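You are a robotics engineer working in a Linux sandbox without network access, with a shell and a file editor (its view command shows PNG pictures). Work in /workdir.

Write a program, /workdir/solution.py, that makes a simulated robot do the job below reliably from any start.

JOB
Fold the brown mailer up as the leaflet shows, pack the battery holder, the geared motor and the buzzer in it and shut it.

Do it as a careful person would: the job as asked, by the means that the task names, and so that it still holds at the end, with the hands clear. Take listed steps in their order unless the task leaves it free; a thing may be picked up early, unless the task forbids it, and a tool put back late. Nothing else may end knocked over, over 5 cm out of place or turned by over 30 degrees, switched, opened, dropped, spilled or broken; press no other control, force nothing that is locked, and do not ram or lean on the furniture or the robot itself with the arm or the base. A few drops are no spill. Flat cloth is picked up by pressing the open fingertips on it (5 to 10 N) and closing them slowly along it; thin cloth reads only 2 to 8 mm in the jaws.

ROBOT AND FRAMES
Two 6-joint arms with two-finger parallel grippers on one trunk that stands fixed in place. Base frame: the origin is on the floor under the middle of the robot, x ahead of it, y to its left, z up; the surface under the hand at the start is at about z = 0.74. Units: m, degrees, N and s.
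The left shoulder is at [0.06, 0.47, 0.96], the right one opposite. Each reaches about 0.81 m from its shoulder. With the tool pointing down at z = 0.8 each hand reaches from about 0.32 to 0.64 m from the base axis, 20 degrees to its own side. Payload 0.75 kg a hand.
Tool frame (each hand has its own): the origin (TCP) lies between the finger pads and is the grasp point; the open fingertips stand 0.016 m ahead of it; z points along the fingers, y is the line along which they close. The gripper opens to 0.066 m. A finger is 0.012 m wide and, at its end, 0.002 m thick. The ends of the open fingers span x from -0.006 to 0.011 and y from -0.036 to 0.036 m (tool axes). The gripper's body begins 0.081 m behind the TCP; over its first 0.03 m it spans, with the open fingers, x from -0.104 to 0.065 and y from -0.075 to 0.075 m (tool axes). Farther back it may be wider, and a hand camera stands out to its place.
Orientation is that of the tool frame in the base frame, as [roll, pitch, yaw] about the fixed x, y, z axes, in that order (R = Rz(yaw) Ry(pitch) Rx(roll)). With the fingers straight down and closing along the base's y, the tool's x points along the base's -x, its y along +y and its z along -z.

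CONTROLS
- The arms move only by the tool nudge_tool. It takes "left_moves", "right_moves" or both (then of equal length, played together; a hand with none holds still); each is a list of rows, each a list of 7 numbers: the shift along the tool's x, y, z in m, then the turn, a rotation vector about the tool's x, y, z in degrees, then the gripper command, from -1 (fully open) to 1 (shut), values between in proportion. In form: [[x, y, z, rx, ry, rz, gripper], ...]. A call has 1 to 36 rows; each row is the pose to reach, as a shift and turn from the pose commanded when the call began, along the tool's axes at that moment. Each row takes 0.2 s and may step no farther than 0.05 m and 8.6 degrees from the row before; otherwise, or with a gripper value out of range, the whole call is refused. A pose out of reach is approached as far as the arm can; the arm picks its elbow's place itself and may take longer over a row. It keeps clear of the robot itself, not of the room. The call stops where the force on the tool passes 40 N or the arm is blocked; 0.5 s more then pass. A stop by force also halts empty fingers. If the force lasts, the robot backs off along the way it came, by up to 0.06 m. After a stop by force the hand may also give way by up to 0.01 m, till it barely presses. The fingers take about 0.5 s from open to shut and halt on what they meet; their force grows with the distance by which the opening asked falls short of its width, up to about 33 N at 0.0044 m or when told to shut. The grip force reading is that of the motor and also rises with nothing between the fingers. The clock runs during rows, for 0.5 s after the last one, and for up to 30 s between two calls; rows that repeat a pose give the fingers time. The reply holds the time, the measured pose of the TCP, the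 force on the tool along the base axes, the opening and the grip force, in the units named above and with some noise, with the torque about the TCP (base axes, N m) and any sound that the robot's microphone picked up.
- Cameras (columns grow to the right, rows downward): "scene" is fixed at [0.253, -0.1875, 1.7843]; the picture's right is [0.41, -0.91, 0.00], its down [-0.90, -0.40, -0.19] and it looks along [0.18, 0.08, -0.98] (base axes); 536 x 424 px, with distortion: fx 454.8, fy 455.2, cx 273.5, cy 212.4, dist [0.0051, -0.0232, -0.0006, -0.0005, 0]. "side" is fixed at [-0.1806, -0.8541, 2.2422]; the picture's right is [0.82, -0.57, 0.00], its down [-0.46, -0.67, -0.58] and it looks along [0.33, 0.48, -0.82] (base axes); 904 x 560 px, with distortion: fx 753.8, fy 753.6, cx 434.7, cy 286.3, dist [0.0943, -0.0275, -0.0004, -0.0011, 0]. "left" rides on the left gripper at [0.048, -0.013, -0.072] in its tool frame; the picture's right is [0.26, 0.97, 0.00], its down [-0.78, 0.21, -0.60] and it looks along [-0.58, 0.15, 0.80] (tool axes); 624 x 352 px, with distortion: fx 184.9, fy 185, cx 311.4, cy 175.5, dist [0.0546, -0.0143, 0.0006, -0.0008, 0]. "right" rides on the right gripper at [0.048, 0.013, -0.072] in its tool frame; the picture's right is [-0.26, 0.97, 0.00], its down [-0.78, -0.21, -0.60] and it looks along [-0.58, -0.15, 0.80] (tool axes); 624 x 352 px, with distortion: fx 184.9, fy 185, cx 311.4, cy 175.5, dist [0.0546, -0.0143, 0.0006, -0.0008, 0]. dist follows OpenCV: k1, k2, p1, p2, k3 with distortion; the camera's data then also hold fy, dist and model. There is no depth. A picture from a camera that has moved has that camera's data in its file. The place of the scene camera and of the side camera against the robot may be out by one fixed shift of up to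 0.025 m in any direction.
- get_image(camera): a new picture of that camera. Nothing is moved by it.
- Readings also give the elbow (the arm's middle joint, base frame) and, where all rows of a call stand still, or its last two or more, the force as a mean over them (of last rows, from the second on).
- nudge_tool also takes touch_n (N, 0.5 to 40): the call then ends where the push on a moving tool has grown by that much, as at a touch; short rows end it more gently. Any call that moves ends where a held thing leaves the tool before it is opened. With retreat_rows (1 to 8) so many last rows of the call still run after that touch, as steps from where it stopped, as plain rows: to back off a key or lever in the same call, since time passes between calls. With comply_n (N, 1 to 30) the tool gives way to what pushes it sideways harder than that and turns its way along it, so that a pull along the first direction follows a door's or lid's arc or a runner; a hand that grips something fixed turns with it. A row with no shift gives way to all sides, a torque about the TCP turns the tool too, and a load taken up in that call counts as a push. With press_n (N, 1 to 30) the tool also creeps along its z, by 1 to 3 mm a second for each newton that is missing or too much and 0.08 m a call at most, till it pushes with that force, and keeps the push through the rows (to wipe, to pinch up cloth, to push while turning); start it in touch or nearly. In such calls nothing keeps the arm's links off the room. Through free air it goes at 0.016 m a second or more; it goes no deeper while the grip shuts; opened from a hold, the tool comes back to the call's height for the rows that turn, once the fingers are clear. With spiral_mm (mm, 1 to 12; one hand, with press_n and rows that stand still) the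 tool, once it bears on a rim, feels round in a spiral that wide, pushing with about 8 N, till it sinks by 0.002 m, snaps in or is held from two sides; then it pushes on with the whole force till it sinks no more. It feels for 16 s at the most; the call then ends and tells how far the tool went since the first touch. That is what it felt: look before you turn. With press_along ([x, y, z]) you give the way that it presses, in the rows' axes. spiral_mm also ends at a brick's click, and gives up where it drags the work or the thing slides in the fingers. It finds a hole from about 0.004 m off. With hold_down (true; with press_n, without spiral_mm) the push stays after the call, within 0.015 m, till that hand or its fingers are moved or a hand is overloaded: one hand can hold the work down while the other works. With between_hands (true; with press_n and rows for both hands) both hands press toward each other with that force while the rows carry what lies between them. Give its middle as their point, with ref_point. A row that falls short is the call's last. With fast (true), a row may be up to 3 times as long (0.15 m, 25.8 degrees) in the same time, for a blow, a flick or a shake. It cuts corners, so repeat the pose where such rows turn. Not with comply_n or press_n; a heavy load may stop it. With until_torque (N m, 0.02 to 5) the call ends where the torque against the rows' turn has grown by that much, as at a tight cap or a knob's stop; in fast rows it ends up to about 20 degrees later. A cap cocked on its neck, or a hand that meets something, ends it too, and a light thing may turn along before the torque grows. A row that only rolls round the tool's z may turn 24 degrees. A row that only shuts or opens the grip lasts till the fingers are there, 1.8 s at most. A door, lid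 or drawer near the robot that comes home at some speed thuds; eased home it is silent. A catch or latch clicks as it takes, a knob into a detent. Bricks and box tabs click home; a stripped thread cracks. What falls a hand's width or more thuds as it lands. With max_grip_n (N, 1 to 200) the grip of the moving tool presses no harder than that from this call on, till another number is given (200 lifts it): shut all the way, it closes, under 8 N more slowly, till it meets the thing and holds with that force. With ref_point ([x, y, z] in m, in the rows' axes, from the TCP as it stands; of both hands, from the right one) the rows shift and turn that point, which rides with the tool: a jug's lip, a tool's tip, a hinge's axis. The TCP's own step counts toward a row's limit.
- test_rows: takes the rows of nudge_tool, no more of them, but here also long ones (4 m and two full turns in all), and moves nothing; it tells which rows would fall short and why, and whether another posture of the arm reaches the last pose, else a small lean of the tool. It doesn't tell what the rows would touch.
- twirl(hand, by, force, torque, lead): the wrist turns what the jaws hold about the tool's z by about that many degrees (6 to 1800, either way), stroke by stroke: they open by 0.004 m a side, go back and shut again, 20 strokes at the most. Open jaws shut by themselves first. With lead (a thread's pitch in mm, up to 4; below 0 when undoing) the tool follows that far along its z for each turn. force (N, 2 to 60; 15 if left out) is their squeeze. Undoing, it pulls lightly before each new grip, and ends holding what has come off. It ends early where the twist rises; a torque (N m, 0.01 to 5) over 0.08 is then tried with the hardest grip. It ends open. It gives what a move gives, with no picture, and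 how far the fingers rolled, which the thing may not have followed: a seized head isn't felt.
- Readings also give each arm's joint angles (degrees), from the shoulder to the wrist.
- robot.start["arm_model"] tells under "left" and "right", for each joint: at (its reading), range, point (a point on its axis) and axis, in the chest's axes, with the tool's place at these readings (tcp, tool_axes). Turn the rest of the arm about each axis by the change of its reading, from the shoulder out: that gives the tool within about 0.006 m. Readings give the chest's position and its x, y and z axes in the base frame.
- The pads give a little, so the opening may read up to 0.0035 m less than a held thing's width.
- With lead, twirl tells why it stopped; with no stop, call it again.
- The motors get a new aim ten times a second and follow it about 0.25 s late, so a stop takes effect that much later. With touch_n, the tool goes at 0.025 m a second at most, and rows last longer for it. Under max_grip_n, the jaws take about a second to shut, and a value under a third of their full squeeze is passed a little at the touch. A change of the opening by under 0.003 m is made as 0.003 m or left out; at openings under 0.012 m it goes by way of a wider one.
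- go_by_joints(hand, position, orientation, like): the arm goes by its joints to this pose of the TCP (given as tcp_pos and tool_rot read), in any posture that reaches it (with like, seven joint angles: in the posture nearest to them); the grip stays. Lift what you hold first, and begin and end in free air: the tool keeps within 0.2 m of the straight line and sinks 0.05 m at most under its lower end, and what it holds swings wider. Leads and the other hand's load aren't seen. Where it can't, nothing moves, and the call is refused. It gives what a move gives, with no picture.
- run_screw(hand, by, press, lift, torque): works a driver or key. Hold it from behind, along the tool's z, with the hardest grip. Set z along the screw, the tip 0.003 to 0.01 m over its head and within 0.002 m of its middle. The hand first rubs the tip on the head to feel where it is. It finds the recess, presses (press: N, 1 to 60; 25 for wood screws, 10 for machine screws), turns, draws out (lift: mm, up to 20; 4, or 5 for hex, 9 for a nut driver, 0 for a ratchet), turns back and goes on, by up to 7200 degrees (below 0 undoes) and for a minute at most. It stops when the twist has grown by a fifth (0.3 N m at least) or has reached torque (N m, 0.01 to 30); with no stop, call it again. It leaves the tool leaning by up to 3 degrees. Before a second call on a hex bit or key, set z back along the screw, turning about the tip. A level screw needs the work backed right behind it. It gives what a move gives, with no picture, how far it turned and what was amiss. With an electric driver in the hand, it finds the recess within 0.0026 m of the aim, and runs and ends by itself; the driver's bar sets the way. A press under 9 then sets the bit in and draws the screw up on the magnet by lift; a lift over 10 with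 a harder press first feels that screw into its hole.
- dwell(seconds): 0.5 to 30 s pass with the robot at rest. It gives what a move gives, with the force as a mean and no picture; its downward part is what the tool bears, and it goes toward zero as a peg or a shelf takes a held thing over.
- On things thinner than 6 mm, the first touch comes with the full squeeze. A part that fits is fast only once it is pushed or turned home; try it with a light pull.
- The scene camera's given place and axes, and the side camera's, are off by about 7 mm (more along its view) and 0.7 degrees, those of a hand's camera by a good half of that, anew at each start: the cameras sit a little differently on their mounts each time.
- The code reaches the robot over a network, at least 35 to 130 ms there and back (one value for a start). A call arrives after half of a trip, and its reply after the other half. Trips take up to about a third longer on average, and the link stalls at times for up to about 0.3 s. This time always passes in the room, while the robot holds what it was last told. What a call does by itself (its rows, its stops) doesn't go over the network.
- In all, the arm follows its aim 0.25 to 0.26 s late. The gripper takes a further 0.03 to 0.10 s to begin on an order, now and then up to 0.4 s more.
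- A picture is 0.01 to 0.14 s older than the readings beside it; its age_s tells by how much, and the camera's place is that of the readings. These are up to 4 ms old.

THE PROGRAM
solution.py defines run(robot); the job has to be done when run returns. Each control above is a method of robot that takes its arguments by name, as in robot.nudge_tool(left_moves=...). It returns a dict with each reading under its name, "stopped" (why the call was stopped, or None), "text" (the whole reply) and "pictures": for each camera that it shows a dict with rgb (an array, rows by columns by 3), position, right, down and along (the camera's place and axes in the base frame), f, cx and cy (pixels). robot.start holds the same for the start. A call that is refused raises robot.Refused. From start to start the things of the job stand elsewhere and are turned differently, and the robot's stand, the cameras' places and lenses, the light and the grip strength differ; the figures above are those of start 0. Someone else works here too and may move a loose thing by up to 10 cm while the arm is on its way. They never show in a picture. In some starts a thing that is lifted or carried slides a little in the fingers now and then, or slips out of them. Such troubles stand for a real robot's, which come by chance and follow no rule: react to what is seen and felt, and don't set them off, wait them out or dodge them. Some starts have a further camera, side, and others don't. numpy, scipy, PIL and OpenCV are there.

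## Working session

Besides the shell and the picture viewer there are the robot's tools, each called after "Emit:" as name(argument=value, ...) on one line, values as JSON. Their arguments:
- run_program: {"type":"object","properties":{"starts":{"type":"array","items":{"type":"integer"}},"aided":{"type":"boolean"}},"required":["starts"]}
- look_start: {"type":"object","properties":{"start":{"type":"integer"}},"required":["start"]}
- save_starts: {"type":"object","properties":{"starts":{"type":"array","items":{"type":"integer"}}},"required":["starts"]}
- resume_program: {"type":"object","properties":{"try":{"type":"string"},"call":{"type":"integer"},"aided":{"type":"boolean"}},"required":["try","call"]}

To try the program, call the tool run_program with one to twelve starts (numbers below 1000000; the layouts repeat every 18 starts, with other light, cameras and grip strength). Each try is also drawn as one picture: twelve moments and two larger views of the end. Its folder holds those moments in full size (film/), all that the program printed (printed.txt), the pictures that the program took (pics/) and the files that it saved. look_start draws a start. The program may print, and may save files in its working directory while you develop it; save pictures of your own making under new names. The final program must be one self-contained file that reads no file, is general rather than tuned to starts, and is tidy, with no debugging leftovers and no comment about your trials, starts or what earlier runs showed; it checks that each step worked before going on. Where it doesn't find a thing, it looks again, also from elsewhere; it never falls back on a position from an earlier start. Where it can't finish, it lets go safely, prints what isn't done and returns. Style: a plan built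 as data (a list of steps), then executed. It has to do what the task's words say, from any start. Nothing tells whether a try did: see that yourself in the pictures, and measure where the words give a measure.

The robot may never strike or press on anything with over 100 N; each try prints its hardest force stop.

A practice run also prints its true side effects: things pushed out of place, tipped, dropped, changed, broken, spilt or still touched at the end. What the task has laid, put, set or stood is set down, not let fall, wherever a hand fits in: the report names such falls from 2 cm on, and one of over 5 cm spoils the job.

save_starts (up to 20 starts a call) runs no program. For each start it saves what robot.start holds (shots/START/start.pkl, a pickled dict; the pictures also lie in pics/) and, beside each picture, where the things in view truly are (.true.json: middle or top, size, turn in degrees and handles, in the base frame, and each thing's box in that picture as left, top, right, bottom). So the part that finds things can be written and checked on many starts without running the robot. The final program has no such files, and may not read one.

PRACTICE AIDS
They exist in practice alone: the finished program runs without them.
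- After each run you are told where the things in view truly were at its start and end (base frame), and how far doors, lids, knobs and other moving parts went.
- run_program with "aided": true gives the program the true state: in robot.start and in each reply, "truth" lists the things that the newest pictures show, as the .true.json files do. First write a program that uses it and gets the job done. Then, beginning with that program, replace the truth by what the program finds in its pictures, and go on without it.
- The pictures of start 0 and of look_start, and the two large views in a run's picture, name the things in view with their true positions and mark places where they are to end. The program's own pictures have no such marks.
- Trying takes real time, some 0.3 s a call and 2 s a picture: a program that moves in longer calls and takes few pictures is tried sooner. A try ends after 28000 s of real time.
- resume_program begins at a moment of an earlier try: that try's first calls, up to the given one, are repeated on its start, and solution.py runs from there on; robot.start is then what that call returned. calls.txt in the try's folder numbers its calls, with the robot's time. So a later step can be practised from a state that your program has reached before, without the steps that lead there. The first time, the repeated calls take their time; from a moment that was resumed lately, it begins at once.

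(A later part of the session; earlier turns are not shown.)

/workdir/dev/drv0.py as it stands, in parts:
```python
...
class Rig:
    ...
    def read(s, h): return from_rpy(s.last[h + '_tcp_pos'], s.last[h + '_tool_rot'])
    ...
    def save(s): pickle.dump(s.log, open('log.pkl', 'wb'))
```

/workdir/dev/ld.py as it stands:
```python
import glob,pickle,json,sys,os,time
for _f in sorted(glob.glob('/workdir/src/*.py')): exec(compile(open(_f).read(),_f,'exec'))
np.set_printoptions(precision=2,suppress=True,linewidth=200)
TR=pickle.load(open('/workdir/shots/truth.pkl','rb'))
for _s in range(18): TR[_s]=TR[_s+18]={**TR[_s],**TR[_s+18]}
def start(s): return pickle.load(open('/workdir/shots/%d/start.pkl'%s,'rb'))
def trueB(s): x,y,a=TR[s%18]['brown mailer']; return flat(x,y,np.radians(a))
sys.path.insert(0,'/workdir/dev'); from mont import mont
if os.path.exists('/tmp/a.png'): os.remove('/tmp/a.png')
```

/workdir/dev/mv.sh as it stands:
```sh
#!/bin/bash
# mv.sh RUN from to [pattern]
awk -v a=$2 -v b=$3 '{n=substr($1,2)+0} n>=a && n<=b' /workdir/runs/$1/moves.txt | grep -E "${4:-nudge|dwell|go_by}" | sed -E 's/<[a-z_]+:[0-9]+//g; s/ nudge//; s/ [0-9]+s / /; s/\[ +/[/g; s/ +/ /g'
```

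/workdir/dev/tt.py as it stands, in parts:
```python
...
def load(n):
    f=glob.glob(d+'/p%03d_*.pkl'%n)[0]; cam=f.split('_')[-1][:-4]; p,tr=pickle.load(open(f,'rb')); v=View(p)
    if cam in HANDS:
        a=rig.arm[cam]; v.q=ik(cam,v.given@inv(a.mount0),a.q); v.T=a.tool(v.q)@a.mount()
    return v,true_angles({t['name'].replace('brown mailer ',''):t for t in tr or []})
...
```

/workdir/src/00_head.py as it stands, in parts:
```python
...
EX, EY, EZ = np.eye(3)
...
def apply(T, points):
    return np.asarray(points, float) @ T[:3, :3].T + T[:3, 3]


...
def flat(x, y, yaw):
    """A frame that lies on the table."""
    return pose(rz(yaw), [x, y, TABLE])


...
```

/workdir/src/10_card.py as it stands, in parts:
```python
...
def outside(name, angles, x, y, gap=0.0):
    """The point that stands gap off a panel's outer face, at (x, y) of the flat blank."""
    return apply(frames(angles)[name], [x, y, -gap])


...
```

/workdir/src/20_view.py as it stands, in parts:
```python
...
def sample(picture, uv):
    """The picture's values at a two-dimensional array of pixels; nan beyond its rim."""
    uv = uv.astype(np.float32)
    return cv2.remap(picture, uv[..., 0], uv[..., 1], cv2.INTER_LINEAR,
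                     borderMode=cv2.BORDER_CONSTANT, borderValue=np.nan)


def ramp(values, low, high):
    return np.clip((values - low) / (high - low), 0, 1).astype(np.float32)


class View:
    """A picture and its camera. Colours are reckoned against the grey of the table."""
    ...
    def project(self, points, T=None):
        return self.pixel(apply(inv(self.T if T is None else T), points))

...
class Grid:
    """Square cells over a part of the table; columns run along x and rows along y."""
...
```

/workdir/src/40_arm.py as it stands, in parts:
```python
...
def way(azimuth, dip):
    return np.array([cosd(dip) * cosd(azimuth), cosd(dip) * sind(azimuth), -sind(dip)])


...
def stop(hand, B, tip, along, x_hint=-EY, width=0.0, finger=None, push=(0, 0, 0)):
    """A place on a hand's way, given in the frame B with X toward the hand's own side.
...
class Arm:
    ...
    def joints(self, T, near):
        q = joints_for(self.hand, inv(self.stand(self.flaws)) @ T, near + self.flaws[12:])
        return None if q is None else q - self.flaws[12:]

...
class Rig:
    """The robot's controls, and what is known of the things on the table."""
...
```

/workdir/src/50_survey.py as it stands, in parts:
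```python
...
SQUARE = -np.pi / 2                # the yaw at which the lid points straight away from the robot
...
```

```bash
cd /workdir; dev/mv.sh 062_start10 252 302; echo; dev/mv.sh 062_start1 308 323; echo;  dev/mv.sh 062_start15 328 342; grep click runs/062_start10/log.txt
```

```text
[252] seat_back:1488 | r [129.4 54.5 127.6] off[4.4 7.5 2.6] F[-3 11 -4] w0.0
[253] seat_back:1489 | r [230.2 20.2 124.9] off[0.2 0.2 -0.1] F[-2 6 -7] w0.0
[254] roll_side:1509 | r [171.7 3.3 63.8] off[0.7 -0.7 -0.4] F[1 -1 -5] w59.9
[255] roll_side:1511 | r [87.4 5.9 72.2] off[1.3 1.9 0.5] F[6 -5 3] w59.9
[256] roll_side:1512 | r [87.6 16.5 30.5] off[-1. 5.4 9.3] F[4 -4 19] w19.9
[257] roll_side:1513 | r [92. 17.2 25.8] off[0.8 5.8 7.1] F[0 0 13] w8.9
[258] roll_side:1516 | r [91.6 17.1 25.4] off[-2.3 5.2 9.7] F[-6 3 2] w8.4
[259] roll_side:1516 | r [90.6 17.3 25.4] off[-3.4 5.4 10.7] F[-10 7 4] w10.8
[260] roll_side:1516 | r [92.7 16.3 24.1] off[-1.2 4.4 7.5] F[10 -3 10] w8.7
[261] roll_side:1516 | r [91.4 16.5 23.8] off[-2.5 4.7 9.1] F[-8 3 6] w10.8
[262] roll_side:1516 | r [93.1 16.4 22.6] off[-0.8 4.5 6. ] F[9 -4 8] w8.7
[263] roll_side:1525 | r [95.7 11.9 13.4] off[0.9 -0.1 -1.8] F[-9 4 -5] w30.2
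[264] leave_front:1299 | l [-31.5 -58.8 90.4] off[0.5 0.6 -1.1] F[1 0 -6] w29.8
[265] fold_side:1551 | l [-240.5 0.1 110.2] off[-0.5 0.1 0.2] F[3 7 -4] w65.7
[266] fold_side:1552 | r [174.2 11.4 99.8] off[-0.6 -0.6 -0.5] F[-8 4 -3] w30.2
[267] watch:1256 | l [-239.3 0.7 111.1] off[0.7 0.7 1.1] F[1 -3 2] w65.7 | r [239.1 -0.2 110.5] off[-0.9 -0.2 0.5] F[2 -6 1] w65.9
[271] fold_side:1533 | r [240.4 -1.6 109.8] off[0.4 -1.6 -0.2] F[-2 4 -5] w65.9
[272] take_front:1291 | r [33.9 -62.8 92.9] off[-1.1 -3.8 1.4] F[7 -5 0] w39.7
[275] take_front:1293 | r [32.8 -60.3 42.8] off[-2.2 -1.3 1.3] F[-2 2 3] w39.7
[276] settle:856 | r [35.1 -60.5 40.2] off[0.1 -1.5 -1.3] F[2 -3 3] w39.7
[277] settle:856 | r [36.3 -59.7 39.9] off[1.3 -0.7 -1.6] F[-9 6 -4] w39.7
[278] take_front:1295 | r [36.6 -58.4 40.5] off[1.6 0.6 -1. ] F[-6 4 0] w2.1
[279] fold_side:1535 | r [35.2 -61.8 60.8] off[2.2 -1.1 -4.7] F[2 -1 -3] w2.1
[280] fold_side:1540 | l [-252.9 -21.3 37. ] off[0.2 -1.3 -1.1] F[-2 -5 4] w65.7
[281] fold_side:1541 | l [-200.5 -17.9 32.8] off[-2.4 2.1 -0.2] F[-2 -5 3] w65.9
[282] fold_side:1543 | r [35.9 -59.4 40.3] off[0.9 -0.4 -1.2] F[-2 0 8] w2.1
[285] prebend_side:1474 | l [-77.4 -21.6 136.5] off[1.6 -1.6 0.1] F[-4 -5 3] w40.7
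[286] prebend_side:1475 | l [-43.4 -21.3 99.5] off[0.9 -1.3 -0.1] F[-3 -3 5] w40.3
[287] dwell prebend_side:1477 | l [-43.4 -21.3 99.1] off[1. -1.3 -0.4] F[-3 -3 6] w40.3 | r [37.9 -57.6 40.2] off[1. -0.4 -1.3] F[-3 1 10] w2.1
[288] prebend_side:1478 | l [-179. 4. 68.6] off[-0.3 0. 0.9] F[0 2 3] w0.0
[289] roll_side:1509 | l [-171.1 3. 63. ] off[-0. -1. -1.2] F[-1 0 -6] w60.2
[290] roll_side:1511 | l [-87.5 5. 71.4] off[-1.4 1. -0.2] F[-3 -5 2] w60.2
[291] roll_side:1512 | l [-84.3 13.3 31.2] off[4.3 2.3 10. ] F[-1 -2 14] w24.9
[292] roll_side:1513 | l [-85.8 13.6 31.4] off[5.4 2.1 12.7] F[-6 -6 18] w21.1
[293] roll_side:1516 | l [-90.2 16. 30.8] off[3.7 4.1 15.1] F[2 -2 12] w8.6
[294] roll_side:1516 | l [-89.4 16.6 30.4] off[4.5 4.7 15.7] F[1 -2 14] w10.8
[295] roll_side:1516 | l [-90.3 16.6 29.3] off[3.6 4.8 12.7] F[-10 -6 17] w8.7
[296] roll_side:1525 | l [-93. 12.9 20.2] off[1.9 0.9 4.9] F[6 1 0] w29.6
[297] leave_front:1299 | r [37.4 -58.1 90.3] off[0.4 -0.9 -1.2] F[0 1 -6] w29.8
[298] fold_side:1551 | r [240.4 0.8 108.1] off[0.4 0.8 -1.9] F[-3 8 -4] w65.7
[299] fold_side:1552 | l [-174.6 11.1 99.1] off[0.2 -0.9 -1.1] F[6 4 -3] w29.6
[300] watch:1256 | l [-240.3 -0.8 110.2] off[-0.3 -0.8 0.2] F[-1 -5 2] w63.6 | r [239.7 0.1 110.2] off[-0.3 0.1 0.2] F[2 -5 1] w65.7

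[308] seat_back:1488 | r [129.8 54.7 127.3] off[4.8 7.7 2.3] F[-2 11 -4] w0.0
[309] seat_back:1489 | r [229.9 20.3 123.6] off[-0.1 0.3 -1.4] F[-2 7 -7] w0.0
[310] roll_side:1509 | r [171.9 3.6 63.5] off[0.8 -0.4 -0.7] F[1 -1 -6] w59.7
[311] roll_side:1511 | r [88.2 5.6 72.3] off[2.2 1.6 0.7] F[5 -7 3] w59.7
[312] roll_side:1512 | r [88.2 15.6 29.7] off[-0.4 4.5 8.4] F[3 -2 2] w22.2
[313] roll_side:1512 | l [-36.2 -61.8 38.8] off[-2. -1.9 -2.7] F[-2 -2 4] w2.0 | r [88.1 15.7 29.6] off[-0.5 4.6 8.3] F[3 -1 10] w22.2
[314] roll_side:1513 | r [89.2 16.9 29.6] off[-2. 5.4 10.9] F[1 -2 13] w17.9
[315] roll_side:1516 | r [92. 18.6 28.6] off[-1.9 6.7 12.8] F[-2 1 4] w9.0
[316] roll_side:1516 | r [91. 19.1 28.3] off[-2.9 7.2 13.5] F[-3 0 7] w11.7
[317] roll_side:1516 | r [92.5 18.6 27. ] off[-1.4 6.8 10.3] F[10 -5 7] w9.0
[318] roll_side:1516 | r [90.9 19.1 26.2] off[-3.1 7.2 11.4] F[-8 6 0] w11.7
[319] roll_side:1516 | r [93.1 17.8 24.9] off[-0.9 5.9 8.3] F[8 -2 4] w9.0
[320] roll_side:1516 | r [90.1 16.6 23.6] off[-3.8 4.7 9.3] F[-9 7 -1] w15.6
[321] roll_side:1516 | r [93.4 16. 22.5] off[-0.5 4.1 5.8] F[10 -3 2] w9.0
[322] retrace:816 | l [-37. -60.7 38.7] off[-2.9 -0.8 -2.8] F[-3 -1 9] w2.0 | r [93.2 15.4 21.7] off[2. 3.9 3. ] F[10 -4 0] w9.0
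[323] retrace:816 | l [-37.3 -60.4 38.6] off[-3.1 -0.5 -2.9] F[-1 -1 4] w2.0 | r [152.1 4.9 75.4] off[-4.8 0.9 5.8] F[-1 1 3] w58.9

[328] seat_back:1489 | r [229.1 20.2 125.2] off[-0.9 0.2 0.2] F[-1 7 -6] w0.0
[329] roll_side:1509 | r [171.6 4.6 63.5] off[0.5 0.6 -0.6] F[0 -1 -6] w59.7
[330] roll_side:1511 | r [87.7 6.3 71.5] off[1.6 2.3 -0.1] F[3 -2 2] w59.7
[331] roll_side:1512 | r [87.5 16.4 30.7] off[-1.1 5.3 9.4] F[0 -1 2] w17.9
[332] roll_side:1512 | l [-36.7 -56.8 40.8] off[-1.6 -0.5 -0.7] F[-2 0 7] w2.1 | r [87.1 14.5 28.1] off[-1.5 3.4 6.9] F[0 2 4] w22.4
[333] roll_side:1513 | r [90.6 16.9 27.8] off[-0.6 5.5 9.1] F[5 -2 10] w8.9
[334] roll_side:1516 | r [90.2 16.7 27.8] off[-3.8 4.8 12.1] F[-5 2 3] w8.4
[335] roll_side:1516 | r [89.1 17. 27.5] off[-4.9 5.2 12.8] F[-8 6 2] w11.2
[336] roll_side:1516 | r [91.4 16.2 26.2] off[-2.6 4.3 9.6] F[10 -4 7] w8.9
[337] roll_side:1516 | r [89.6 16.8 26.3] off[-4.3 5. 11.6] F[-8 5 2] w11.0
[338] roll_side:1516 | r [91.6 15.8 25. ] off[-2.4 3.9 8.3] F[8 -3 5] w8.7
[339] roll_side:1516 | r [89.2 14.6 25.7] off[-4.7 2.8 11.4] F[-7 5 -2] w14.6
[340] roll_side:1516 | r [92. 15.1 24.5] off[-2. 3.3 7.8] F[9 -3 5] w8.9
[341] retrace:816 | l [-36.3 -57.7 40.5] off[-1.2 -1.3 -1. ] F[-4 -1 10] w2.1 | r [92.5 14.1 22.3] off[1.3 2.6 3.6] F[9 -4 1] w8.9
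[342] retrace:816 | l [-36.5 -57.5 40.5] off[-1.4 -1.1 -1. ] F[-2 -1 4] w2.1 | r [151.3 4.8 76.6] off[-5.6 0.8 6.9] F[-1 1 2] w58.3
   [262] roll_side:1516<fold_side:1549: heard: click, click
   [295] roll_side:1516<fold_side:1549: heard: click, click
```

```bash
cd /workdir; ls runs/062_start10/p3*_scene.pkl runs/062_start10/p4*_scene.pkl | tr '\n' ' '; cat dev/mont.py; cat > /tmp/t.py <<'E'
exec(open('/workdir/dev/ld.py').read())
class _U(pickle.Unpickler):
    def find_class(s, m, n): return globals()[n] if n in globals() and not m.startswith(('numpy', 'scipy')) else super().find_class(m, n)
d='/workdir/runs/062_start10/'
rig,_=_U(open(d+'ck14.pkl','rb')).load(); out=[]
for n in (301,346,405):
    pic=pickle.load(open(d+'p%03d_scene.pkl'%n,'rb'))[0]; v=View(pic); v.T=rig.scene
    g=Grid((-0.11,-0.075),(0.11,0.075),0.0006); uv=v.project(apply(rig.B,np.dstack([g.points,np.full(g.shape,0.018)])))
    rgb=sample(np.float32(pic['rgb']),uv); occ=sample(1-v.brown*ramp(v.yellow,0.2,0.14),uv)
    out.append(np.r_[rgb[::-1],np.dstack([occ[::-1]*255]*3)])
from PIL import Image; Image.fromarray(np.uint8(np.nan_to_num(np.concatenate(out,1)))).save('/tmp/a.png')
E
python3 /tmp/t.py
```

```text
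runs/062_start10/p301_scene.pkl runs/062_start10/p312_scene.pkl runs/062_start10/p331_scene.pkl runs/062_start10/p346_scene.pkl runs/062_start10/p351_scene.pkl runs/062_start10/p358_scene.pkl runs/062_start10/p376_scene.pkl runs/062_start10/p389_scene.pkl runs/062_start10/p396_scene.pkl runs/062_start10/p405_scene.pkl runs/062_start10/p410_scene.pkl runs/062_start10/p416_scene.pkl runs/062_start10/p425_scene.pkl runs/062_start10/p429_scene.pkl runs/062_start10/p438_scene.pkl runs/062_start10/p442_scene.pkl runs/062_start10/p455_scene.pkl runs/062_start10/p459_scene.pkl runs/062_start10/p472_scene.pkl runs/062_start10/p476_scene.pkl runs/062_start10/p489_scene.pkl runs/062_start10/p493_scene.pkl import sys,cv2,numpy as np
def mont(files,out,cols=2,scale=1.0,label=True):
    ims=[cv2.imread(f) if isinstance(f,str) else f for f in files]
    ims=[cv2.resize(i,None,fx=scale,fy=scale,interpolation=cv2.INTER_CUBIC if scale>1 else cv2.INTER_AREA) for i in ims]
    H=max(i.shape[0] for i in ims);W=max(i.shape[1] for i in ims)
    rows=(len(ims)+cols-1)//cols
    o=np.zeros((rows*H,cols*W,3),np.uint8)
    for k,i in enumerate(ims):
        y,x=k//cols*H,k%cols*W
        o[y:y+i.shape[0],x:x+i.shape[1]]=i
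        if label and isinstance(files[k],str): cv2.putText(o,files[k].split('/')[-1][:-4],(x+3,y+14),0,0.5,(0,255,255),1)
    cv2.imwrite(out,o)
if __name__=='__main__':
    mont(sys.argv[3:],'/tmp/a.png',int(sys.argv[1]),float(sys.argv[2]))
```

View /tmp/a.png

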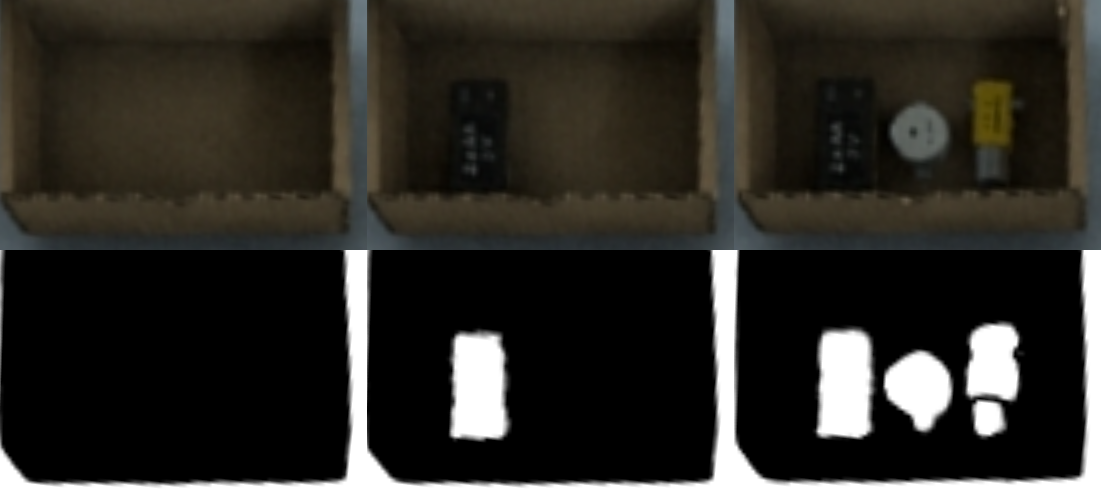

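```bash
cd /workdir; cat > /tmp/t.py <<'E'
exec(open('/workdir/dev/ld.py').read())
P=np.array([start(s)['pictures']['scene']['position'] for s in range(36)]); print(P.min(0),P.max(0)); print(P[:18].T)
for s in range(18): print(s,{k[:5]:np.round(v,2).tolist() for k,v in TR[s].items()})
E
python3 /tmp/t.py; grep -A3 -E "^\[(326|327|328|329)\]" runs/062_start10/texts.txt | cut -c1-400 | head -40; dev/mv.sh 062_start10 324 333; dev/mv.sh 062_start15 222 240; sed -n '/STEP 6/,/AGAIN 7/p' runs/062_start15/log.txt | cut -c1-200
```

```text
[-0.   -0.37  1.7 ] [0.51 0.18 2.12]
[[ 0.25  0.23  0.19  0.01  0.3   0.51  0.18  0.23  0.14  0.19  0.03  0.11  0.19  0.25  0.19  0.17  0.04  0.13]
 [-0.19  0.   -0.26  0.14 -0.35  0.07 -0.31 -0.01 -0.33 -0.08 -0.11 -0.28 -0.21 -0.04  0.03  0.11 -0.05 -0.05]
 [ 1.78  1.71  1.76  2.12  2.04  2.12  1.71  1.8   1.72  1.85  1.7   1.78  2.07  1.75  1.78  1.73  2.08  1.74]]
0 {'brown': [0.36, -0.16, -105.0], 'batte': [0.36, 0.28, 40.0], 'geare': [0.43, -0.39, -167.0], 'buzze': [0.49, -0.46, -21.0]}
1 {'brown': [0.43, -0.15, -132.0], 'batte': [0.51, 0.19, 51.0], 'geare': [0.26, -0.38, -34.0], 'buzze': [0.43, -0.44, 134.0]}
2 {'brown': [0.31, -0.12, -86.0], 'batte': [0.47, 0.18, 49.0], 'geare': [0.49, -0.51, -24.0], 'buzze': [0.28, -0.43, -98.0]}
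3 {'brown': [0.28, 0.01, -112.0], 'batte': [0.35, 0.39, 79.0], 'geare': [0.38, -0.29, 140.0], 'buzze': [0.38, -0.4, 24.0]}
4 {'brown': [0.42, 0.11, -49.0], 'batte': [0.3, 0.46, -82.0], 'geare': [0.55, -0.25, 146.0], 'buzze': [0.48, -0.16, -127.0]}
5 {'brown': [0.35, 0.04, -70.0], 'batte': [0.27, 0.31, -135.0], 'geare': [0.68, -0.19, -45.0], 'buzze': [0.48, -0.23, 157.0]}
6 {'brown': [0.33, -0.15, -98.0], 'batte': [0.52, 0.18, 152.0], 'geare': [0.52, -0.43, -128.0], 'buzze': [0.42, -0.44, 82.0]}
7 {'brown': [0.34, -0.1, -65.0], 'batte': [0.23, 0.26, -156.0], 'geare': [0.56, -0.34, -164.0], 'buzze': [0.64, -0.17, -100.0]}
8 {'brown': [0.28, -0.11, -81.0], 'batte': [0.46, 0.23, -111.0], 'geare': [0.3, -0.43, -49.0], 'buzze': [0.5, -0.33, -13.0]}
9 {'brown': [0.32, -0.12, -50.0], 'batte': [0.25, 0.39, -73.0], 'geare': [0.36, -0.37, -142.0], 'buzze': [0.26, -0.42, 118.0]}
10 {'brown': [0.27, -0.1, -106.0], 'batte': [0.5, 0.2, 117.0], 'geare': [0.37, -0.36, 90.0], 'buzze': [0.39, -0.48, -109.0]}
11 {'brown': [0.32, -0.02, -108.0], 'batte': [0.27, 0.26, -117.0], 'geare': [0.4, -0.48, 80.0], 'buzze': [0.3, -0.39, 138.0]}
12 {'brown': [0.3, 0.07, -85.0], 'batte': [0.3, 0.38, 57.0], 'geare': [0.46, -0.29, 116.0], 'buzze': [0.39, -0.22, 49.0]}
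13 {'brown': [0.35, -0.17, -101.0], 'batte': [0.51, 0.2, 169.0], 'geare': [0.47, -0.43, 79.0], 'buzze': [0.39, -0.52, 97.0]}
14 {'brown': [0.31, -0.02, -104.0], 'batte': [0.4, 0.34, 33.0], 'geare': [0.35, -0.46, 122.0], 'buzze': [0.49, -0.26, 80.0]}
15 {'brown': [0.34, 0.05, -45.0], 'batte': [0.25, 0.41, -169.0], 'geare': [0.6, -0.05, -83.0], 'buzze': [0.61, -0.19, -165.0]}
16 {'brown': [0.32, -0.09, -108.0], 'batte': [0.43, 0.28, -163.0], 'geare': [0.38, -0.4, -116.0], 'buzze': [0.42, -0.32, 146.0]}
17 {'brown': [0.34, -0.01, -65.0], 'batte': [0.38, 0.34, -18.0], 'geare': [0.48, -0.38, 14.0], 'buzze': [0.58, -0.15, -78.0]}
[326] clock: 805.5
left_tcp_pos: [0.3567, 0.2757, 0.852]
left_tool_rot: [-178.5, -7.1, -2.8]
left_ft_force: [5.8, -5.2, -2.6]
--
[327] clock: 807.1
left_tcp_pos: [0.3567, 0.2757, 0.852]
left_tool_rot: [-178.5, -7.1, -2.8]
left_ft_force: [6.4, -4.5, -2.2]
--
[328] clock: 809.6
left_tcp_pos: [0.3567, 0.2757, 0.852]
left_tool_rot: [-178.5, -7.1, -2.8]
left_ft_force: [5.5, -4.8, -2.8]
--
[329] clock: 811.8
left_tcp_pos: [0.3569, 0.2756, 0.8521]
left_tool_rot: [-178.5, -7.1, -2.7]
left_ft_force: [1.7, -0.5, 0.9]
[324] pack:1603 | r [389.7 -32.6 30.7] off[-1.3 -0.6 0.7] F[-1 2 3] w65.7
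[325] settle:856 | r [390.5 -32.8 29.6] off[-0.5 -0.8 -0.4] F[-1 0 4] w65.7
[326] settle:856 | r [391.8 -32.2 29.7] off[0.7 -0.2 -0.3] F[-1 1 -3] w65.7
[327] pack:1605 | r [391.6 -32.2 5.7] off[0.6 -0.2 0.7] F[-1 1 4] w47.1
[328] pack:1606 | r [392.4 -32.2 4.4] off[1.4 -0.2 -0.6] F[0 0 1] w21.3
[329] pack:1613 | r [371.9 -28.7 28.2] off[101.9 -22.7 -6.8] F[1 -1 0] w0.0
[330] pack:1613 | l [-269. -5.8 99. ] off[1. 0.2 -1. ] F[-4 -6 0] w65.9 | r [274.5 -7.7 35.1] off[4.5 -1.7 0.1] F[5 -5 2] w0.0
[333] retrace:816 | l [-270.1 -6.8 99. ] off[1. 0.2 -1. ] F[-2 -2 0] w65.9 | r [391.7 -35.7 20.2] off[1.8 -1.7 -9.8] F[0 -2 6] w0.0
[222] settle:856 | r [-0.9 -62.2 35.3] off[-0.9 -1.2 -4.2] F[7 12 -5] w40.3
[223] settle:856 | r [0.1 -60.6 39.9] off[0.1 0.3 0.4] F[1 0 -5] w40.3
[224] take_front:1295 | r [0.7 -59.5 41.3] off[0.7 1.4 1.9] F[4 4 0] w2.1
[225] carry_to_bench:1400 | r [-52.9 -45.4 53.4] off[1.3 -1.3 2. ] F[-4 -11 0] w2.1
[226] carry_to_bench:1402 | r [2. -61. 42.2] off[2. -0.1 2.8] F[-2 1 3] w2.1
[227] leave_front:1299 | r [3. -63.7 90.5] off[3. -0.2 -0.8] F[0 0 -5] w29.8
[228] carry_to_bench:1404 | r [242.8 1.2 111.3] off[2.8 1.2 1.3] F[0 2 2] w65.9
[229] watch:1256 | l [-238.8 0.9 109. ] off[1.2 0.9 -1. ] F[0 2 4] w65.9 | r [239.1 -0.4 110.3] off[-0.9 -0.4 0.3] F[0 -5 1] w65.9
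[233] pin_side:1274 | l [-240.4 0.3 109.7] off[-0.4 0.3 -0.3] F[3 7 -5] w65.9
[234] pin:1265 | l [-158.8 -0.5 49.6] off[-0.8 -0.5 -0.4] F[-4 -5 4] w65.9
[236] pin:1267 | l [-157.6 -1.1 12.9] off[0.4 -1.1 0.9] F[-2 -5 4] w65.9
[237] pin:1268 | l [-157.1 -0.1 5.4] off[0.9 -0.1 1.6] F[1 1 22] w65.9
[240] retrace:816 | l [-157.5 -0.2 50.4] off[1.1 -0.5 0.4] F[4 5 -6] w65.9 | r [238.9 -4.5 110.2] off[-0.8 -0.5 0.2] F[1 -5 0] w65.9
STEP 6 turn the box back call 216 t=482
 [219] carry_to_bench:1399 (0.367 0.039 -5.1) err(0.2 0.7 -0.6) 236/277 
 [230] carry_to_bench:1405 (0.371 0.000 -89.4) err(0.3 -0.5 -0.9) 513/562 
STEP 7 fold the back wall up call 232 t=512
 [235] fold_back:1419 (0.372 0.001 -89.4) err(-0.0 -0.2 -0.9) 201/207 
 [238] fold_back:1419 (0.371 -0.000 -89.3) err(1.0 -0.6 -0.9) 330/365 
   TROUBLE [239] a joint of the right arm would pass its limit ['fold_back:1421', 'fly:830', 'both:820']
 [250] watch:1257 (0.372 -0.000 -89.7) err(-0.1 -0.2 -0.3) 514/563 
AGAIN 7 fold the back wall up call 252 t=539
```

```bash
cd /workdir; awk '/^\[[0-9]+\]/{n=substr($1,2)+0} /right_joint angles/{if((n>=196&&n<=240)||(n>=248&&n<=266)) print n,$0}' runs/062_start15/texts.txt | sed 's/right_joint angles//' | awk '{k=$0; sub(/^[0-9]+/,"",k); split(k,a,","); key=int(a[5]/3) int(a[6]/3) int(a[7]/3); if(key!=p)print; p=key}'; python3 dev/dry2.py 15 | cut -c1-220
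```

```text
198 : [34.9, 26.6, 0.0, 129.6, 108.5, 38.7, -58.2]
201 : [43.8, 34.3, 0.0, 117.8, 113.1, 33.7, -53.8]
209 : [49.3, 41.1, 0.0, 106.9, 124.7, 37.9, -57.8]
211 : [38.2, 19.2, 0.0, 127.4, 99.8, 34.8, -42.9]
212 : [38.2, 19.1, 0.0, 127.5, 98.9, 34.8, -42.0]
213 : [22.9, 10.8, 0.0, 129.5, 66.0, 39.5, -22.4]
217 : [52.2, 22.1, 0.0, 95.9, 0.5, 63.7, 59.6]
218 : [54.2, 41.3, 0.0, 68.1, 2.2, 69.7, -118.9]
221 : [54.1, 46.5, 0.0, 69.2, 2.3, 63.5, -119.0]
225 : [61.5, 44.9, 0.0, 69.5, -2.3, 66.2, -25.2]
226 : [61.6, 45.4, 0.0, 70.9, -2.3, 63.9, -24.8]
227 : [61.8, 41.2, 0.0, 68.8, -2.3, 70.6, -24.7]
228 : [14.7, 12.1, 0.0, 125.7, 58.4, 47.8, -115.5]
229 : [14.6, 13.1, 0.0, 125.2, 59.0, 48.0, -26.1]
248 : [-31.7, -18.4, 0.0, 104.5, 0.9, 95.7, -29.3]
249 : [13.9, 13.8, 0.0, 123.4, 57.3, 49.1, -25.8]
260 : [15.6, 68.6, 0.0, 55.8, 82.0, 87.4, -122.7]
261 : [29.3, 39.7, 0.0, 105.0, 85.2, 58.0, -138.2]
263 : [7.8, 55.3, 0.0, 78.1, 74.7, 92.9, -133.2]
265 : [14.0, 13.5, 0.0, 124.4, 58.2, 48.6, -25.9]
start 15
   slid geared motor [ 0.6  -0.05] [ 0.48 -0.32]
   leave_front:54<carry_to_bench:158 r.tip-:front -1@0.1
   fold_back:176 r.root+:right wing 1@1.0
   unpin:34<fold_back:181 l.fin-:left outer 1@0.1 l.fin-:left top 1@0.1
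   sweep_flap:190<fold_ears:213 r.fin+:right front ear 2@1.0
   unpin:34<fold_ears:214 l.fin-:left outer 1@0.1 l.fin-:left top 1@0.1
   sweep_flap:190<fold_ears:213 l.fin-:left front ear 2@1.0
   unpin:34<fold_ears:214 r.fin+:right outer 1@0.1 r.fin+:right top 1@0.1
   leave_front:54<fold_side:305 l.tip+:front -2@0.1
   leave_front:54<fold_side:305 r.tip+:front -1@0.2
   slid battery holder [0.25 0.41] [0.34 0.41]
   slid buzzer [ 0.61 -0.19] [ 0.55 -0.3 ]
   leave_front:54<fold_wing:98 l.tip-:front -1@0.1
   leave_front:54<fold_wing:98 r.tip-:front -1@0.1
  => (0.350 -0.050 0) (0.370 -0.000 -90) [] 260 97 950
```

```bash
cd /workdir; grep -E "back=" runs/062_start15/log.txt runs/062_start1/log.txt runs/062_start10/log.txt runs/060_start*/log.txt | grep -E "raise_back|fold_front|carry" | sed -E 's/.*start([0-9]+).*\] ([a-z_]+).*(back=[^ ]*).*/\1 \2 \3/' | tr '\n' ';'; grep -h "left \[" runs/06*/log.txt | cut -c1-200; cat > /tmp/t.py <<'E'
exec(open('/workdir/dev/ld.py').read())
m=start(0)['arm_model']['right']; print([j['range'] for j in m['joints']] if 'joints' in m else m)
class R: start=start(0)
rig=Rig(R); rig.B=flat(0.37,0,SQUARE); hand='right'; arm=rig.arms[hand]
for first in (38,45,52,60):
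  for out in (0,0.07):
    angle=first; gap=.012
    X, Y, off, azimuth, dip = (np.interp(angle, [45, 95, 120, 145], values) for values in (
            (0.11, 0.09, 0.075, 0.075), (0.164, 0.154, 0.144, 0.144), (0.01, 0.004, 0.003, 0.003),
            (198, 205, 205, 195), (9, 12, 20, 30)))
    tip=outside('lid', {'back':angle}, X + out, Y, off + gap)
    s=stop(hand, rig.B, tip, way(azimuth, dip), -EZ)
    print(first,out,tip,np.degrees(arm.joints(s.T,np.radians([15,60,60,80,80,-120]))))
E
python3 /tmp/t.py
```

```text
15 raise_back back=53(0);15 fold_front back=53(52);15 fold_front back=42(48);15 fold_front back=48(48);1 raise_back back=54(0);1 fold_front back=54(52);1 fold_front back=44(48);1 fold_front back=49(48);10 raise_back back=53(0);10 fold_front back=52(52);10 fold_front back=42(48);10 fold_front back=48(48);14 raise_back back=53(0);14 fold_front back=52(52);14 fold_front back=42(48);14 fold_front back=48(48);7 raise_back back=53(0);7 fold_front back=53(52);7 fold_front back=42(48);7 fold_front back=48(48);   (0.301 -0.026 -104.5) err(0.0 0.0 -0.0) left [ 0.2  0.6 -0.5 -1.7  2.   1.9] right [-0.5  0.1 -0.5  1.1  3.2  3.2]
   (0.344 -0.104 -64.4) err(0.0 0.0 -0.0) left [ 1.5 -0.1  0.1 -3.3 -0.3  4.7] right [ 0.8  0.3 -0.6 -0.8 -1.9  0.1]
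before left [-0.21  0.07  0.09  0.08 -0.24 -0.2 ] sag [ 0.    1.08  0.41 -0.04  0.01  0.  ]
after left [ 0.08 -0.82 -0.46 -0.19 -0.02  0.23] sag [ 0.    1.08  0.41 -0.04  0.01  0.  ]
synced left [-0.01  0.   -0.01  0.08 -0.06  0.05] sag [ 0.    1.08  0.41 -0.04  0.01  0.  ]
before left [-0.03  0.07 -0.03  0.06 -0.02  0.04] sag [ 0.    0.76  0.29  0.21 -0.06 -0.  ]
after left [ 0.16 -0.57 -0.33 -0.01  0.11  0.  ] sag [ 0.    0.76  0.29  0.21 -0.06 -0.  ]
synced left [-0.   -0.18  0.16  0.19 -0.05 -0.12] sag [ 0.    0.76  0.29  0.21 -0.06 -0.  ]
before left [-0.04 -0.07 -0.09  0.12  0.06 -0.05] sag [ 0.    1.08  0.41 -0.04  0.01  0.  ]
after left [-0.01 -0.99  0.02 -0.11 -0.34  0.05] sag [ 0.    1.08  0.41 -0.04  0.01  0.  ]
synced left [-0.11 -0.23  0.4   0.17 -0.38 -0.2 ] sag [ 0.    1.08  0.41 -0.04  0.01  0.  ]
before left [-0.04 -0.04  0.29 -0.03 -0.27  0.12] sag [ 0.    0.84  0.45  0.09  0.03 -0.  ]
after left [ 0.04 -0.57 -0.42 -0.18  0.06 -0.01] sag [ 0.    0.84  0.45  0.09  0.03 -0.  ]
synced left [ 0.08  0.17 -0.14  0.02  0.17  0.02] sag [ 0.    0.84  0.45  0.09  0.03 -0.  ]
   (0.433 -0.152 -132.0) err(0.0 0.0 0.0) left [-0.   0.2  0.5  0.5  0.3  0.8] right [ 0.   0.3  0.4 -0.9 -0.6 -1.7]
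   (0.273 -0.103 -106.4) err(0.0 -0.0 -0.0) left [-0.  -0.1  0.  -1.  -1.4 -1.6] right [-0.9 -0.  -0.3  2.6  0.2  1.2]
   (0.341 0.053 -43.4) err(0.0 0.0 -0.0) left [1.  0.2 0.3 0.6 2.8 1.3] right [ 1.3 -0.1 -0.6 -0.9 -1.2 -1. ]
   (0.421 0.115 -48.8) err(0.0 0.0 0.0) left [-0.1  0.6 -0.2  1.8 -0.4 -4.6] right [-0.   0.5  0.   0.5 -0.5 -1.9]
{'at': [11.54, -16.4, 0.0, 107.11, -0.14, 90.19, 11.43], 'range': [[-175.0, 175.0], [-104.0, 70.0], [0.0, 0.0], [2.0, 178.0], [-175.0, 175.0], [-105.0, 126.0], [-175.0, 175.0]], 'point': [[0.06, -0.47, -0.048], [0.06, -0.47, 0.0], [0.06, -0.47, 0.0], [0.033, -0.4755, 0.3046], [0.2289, -0.4355, 0.3021], [0.3269, -0.4155, 0.3009], [0.3253, -0.4161, 0.1962]], 'axis': [[0.0, 0.0, 1.0], [-0.2, 0.9798, 0.0], [0.0, 0.0, 0.0], [-0.2, 0.9798, 0.0], [0.9797, 0.2, -0.0124], [-0.2, 0.9798, -0.0024], [-0.0148, -0.0054, -0.9999]], 'slides': [False, False, False, False, False, False, False], 'tcp': [0.324, -0.4166, 0.1012], 'tool_axes': [[-0.9999, -0.001, 0.014], [-0.0011, 1.0, -0.0054], [-0.014, -0.0054, -0.9999]]}
38 0 [0.11 0.16 0.05] [  16.61   73.06   50.38   81.72   86.21 -123.28]
38 0.07 [0.18 0.16 0.05] [   9.46   69.53   58.3    77.67   91.14 -128.63]
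45 0 [0.11 0.15 0.06] [  16.8    69.8    54.96   81.91   85.86 -124.56]
45 0.07 [0.18 0.15 0.06] [   9.57   66.54   62.31   77.72   90.84 -129.6 ]
52 0 [0.11 0.14 0.07] [  17.4    67.1    58.27   81.4    85.84 -125.18]
52 0.07 [0.18 0.14 0.07] [  10.13   63.88   65.5    77.12   90.77 -130.2 ]
60 0 [0.1  0.13 0.08] [  18.15   64.17   62.06   80.86   85.72 -126.06]
60 0.07 [0.17 0.13 0.08] [  10.81   60.99   69.2    76.47   90.6  -131.07]
```

```bash
cd /workdir; grep -hE "^[0-9]+ [0-9]+" runs/063_start4/log.txt runs/064_start4/log.txt | cut -c1-260; dev/mv.sh 062_start10 80 112 | grep -E "pry|raise"; grep -h "pry_tuck\|raise_back" runs/062_start10/log.txt | cut -c1-200
```

```text
13 26 0 down:0.0/-0.5/66.0 grip:0.0/-0.5/62.9 3:3.1/-0.6/62.9 6:6.2/-0.6/62.6 8:8.1/-0.6/62.6 10:10.5/-0.7/62.6 12:12.2/-0.6/62.6 14:14.5/-0.5/62.2 16:16.4/-0.5/62.2
13 26 7 down:0.8/-0.4/66.0 grip:1.1/0.6/62.2 3:3.7/0.7/61.9 6:6.8/0.7/61.9 8:9.0/0.6/61.9 10:10.9/0.8/61.5 12:12.9/0.6/61.5 14:14.8/0.5/61.5 16:16.8/0.5/61.5
10 26 7 down:1.7/-0.6/66.0 grip:1.9/0.1/62.9 3:5.0/-0.2/62.6 6:8.0/-0.0/62.6 8:10.1/-0.0/62.6 10:12.1/-0.3/62.6 12:14.0/-0.1/62.2 14:15.9/-0.1/62.2 16:18.1/-0.5/62.2
17 26 0 down:3.1/-0.6/66.0 grip:3.2/-1.3/63.2 3:5.9/-1.4/63.2 6:9.4/-1.1/62.9 8:11.3/-0.9/62.6 10:13.5/-1.2/62.6 12:15.4/-1.1/62.6 14:17.4/-1.2/62.6 16:19.4/-1.3/62.6
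17 26 7 down:3.4/-1.3/66.0 grip:3.5/-0.8/63.2 3:6.5/-1.0/63.2 6:9.4/-0.9/62.9 8:11.6/-0.9/62.9 10:13.9/-1.1/62.9 12:15.8/-0.7/62.6 14:17.8/-1.0/62.6 16:19.8/-1.0/62.6
22 28 6 down:5.7/0.3/66.0 grip:5.7/0.1/61.5 3:8.7/-0.0/61.5 6:11.9/-0.0/61.2 8:13.9/1.6/59.5 10:15.5/1.9/59.2 12:17.5/1.8/59.2 14:19.3/1.9/58.8 16:21.5/2.0/58.8
[107] pry_tuck:1325 | r [1.2 271.7 53.3] off[1.2 -0.3 1.2] F[5 5 2] w65.9
[110] pry_tuck:1327 | r [-0.8 272. 15.4] off[-0.8 0. 1.4] F[-2 -1 2] w65.9
[111] pry_tuck:1328 | r [-0.9 272.5 7. ] off[-0.9 0.5 1. ] F[-1 -1 3] w65.9
 [108] raise_back:1346 (0.338 0.051 -179.3) err(0.5 -0.4 0.1) 300/310 
 [119] raise_back:1346 (0.340 0.054 -179.4) err(-0.7 -0.3 0.0) 436/459,435/459 tuck=11(10)
 [123] raise_back:1349 (0.339 0.054 -179.4) err(0.1 -0.6 0.0) 179/188 
 [126] raise_back:1349 (0.339 0.055 -179.4) err(0.3 -0.1 0.1) 216/228 
 [139] raise_back:1361 (0.340 0.053 -179.4) err(-0.4 1.3 0.0) 467/488 back=53(0) tuck=13(14)
```

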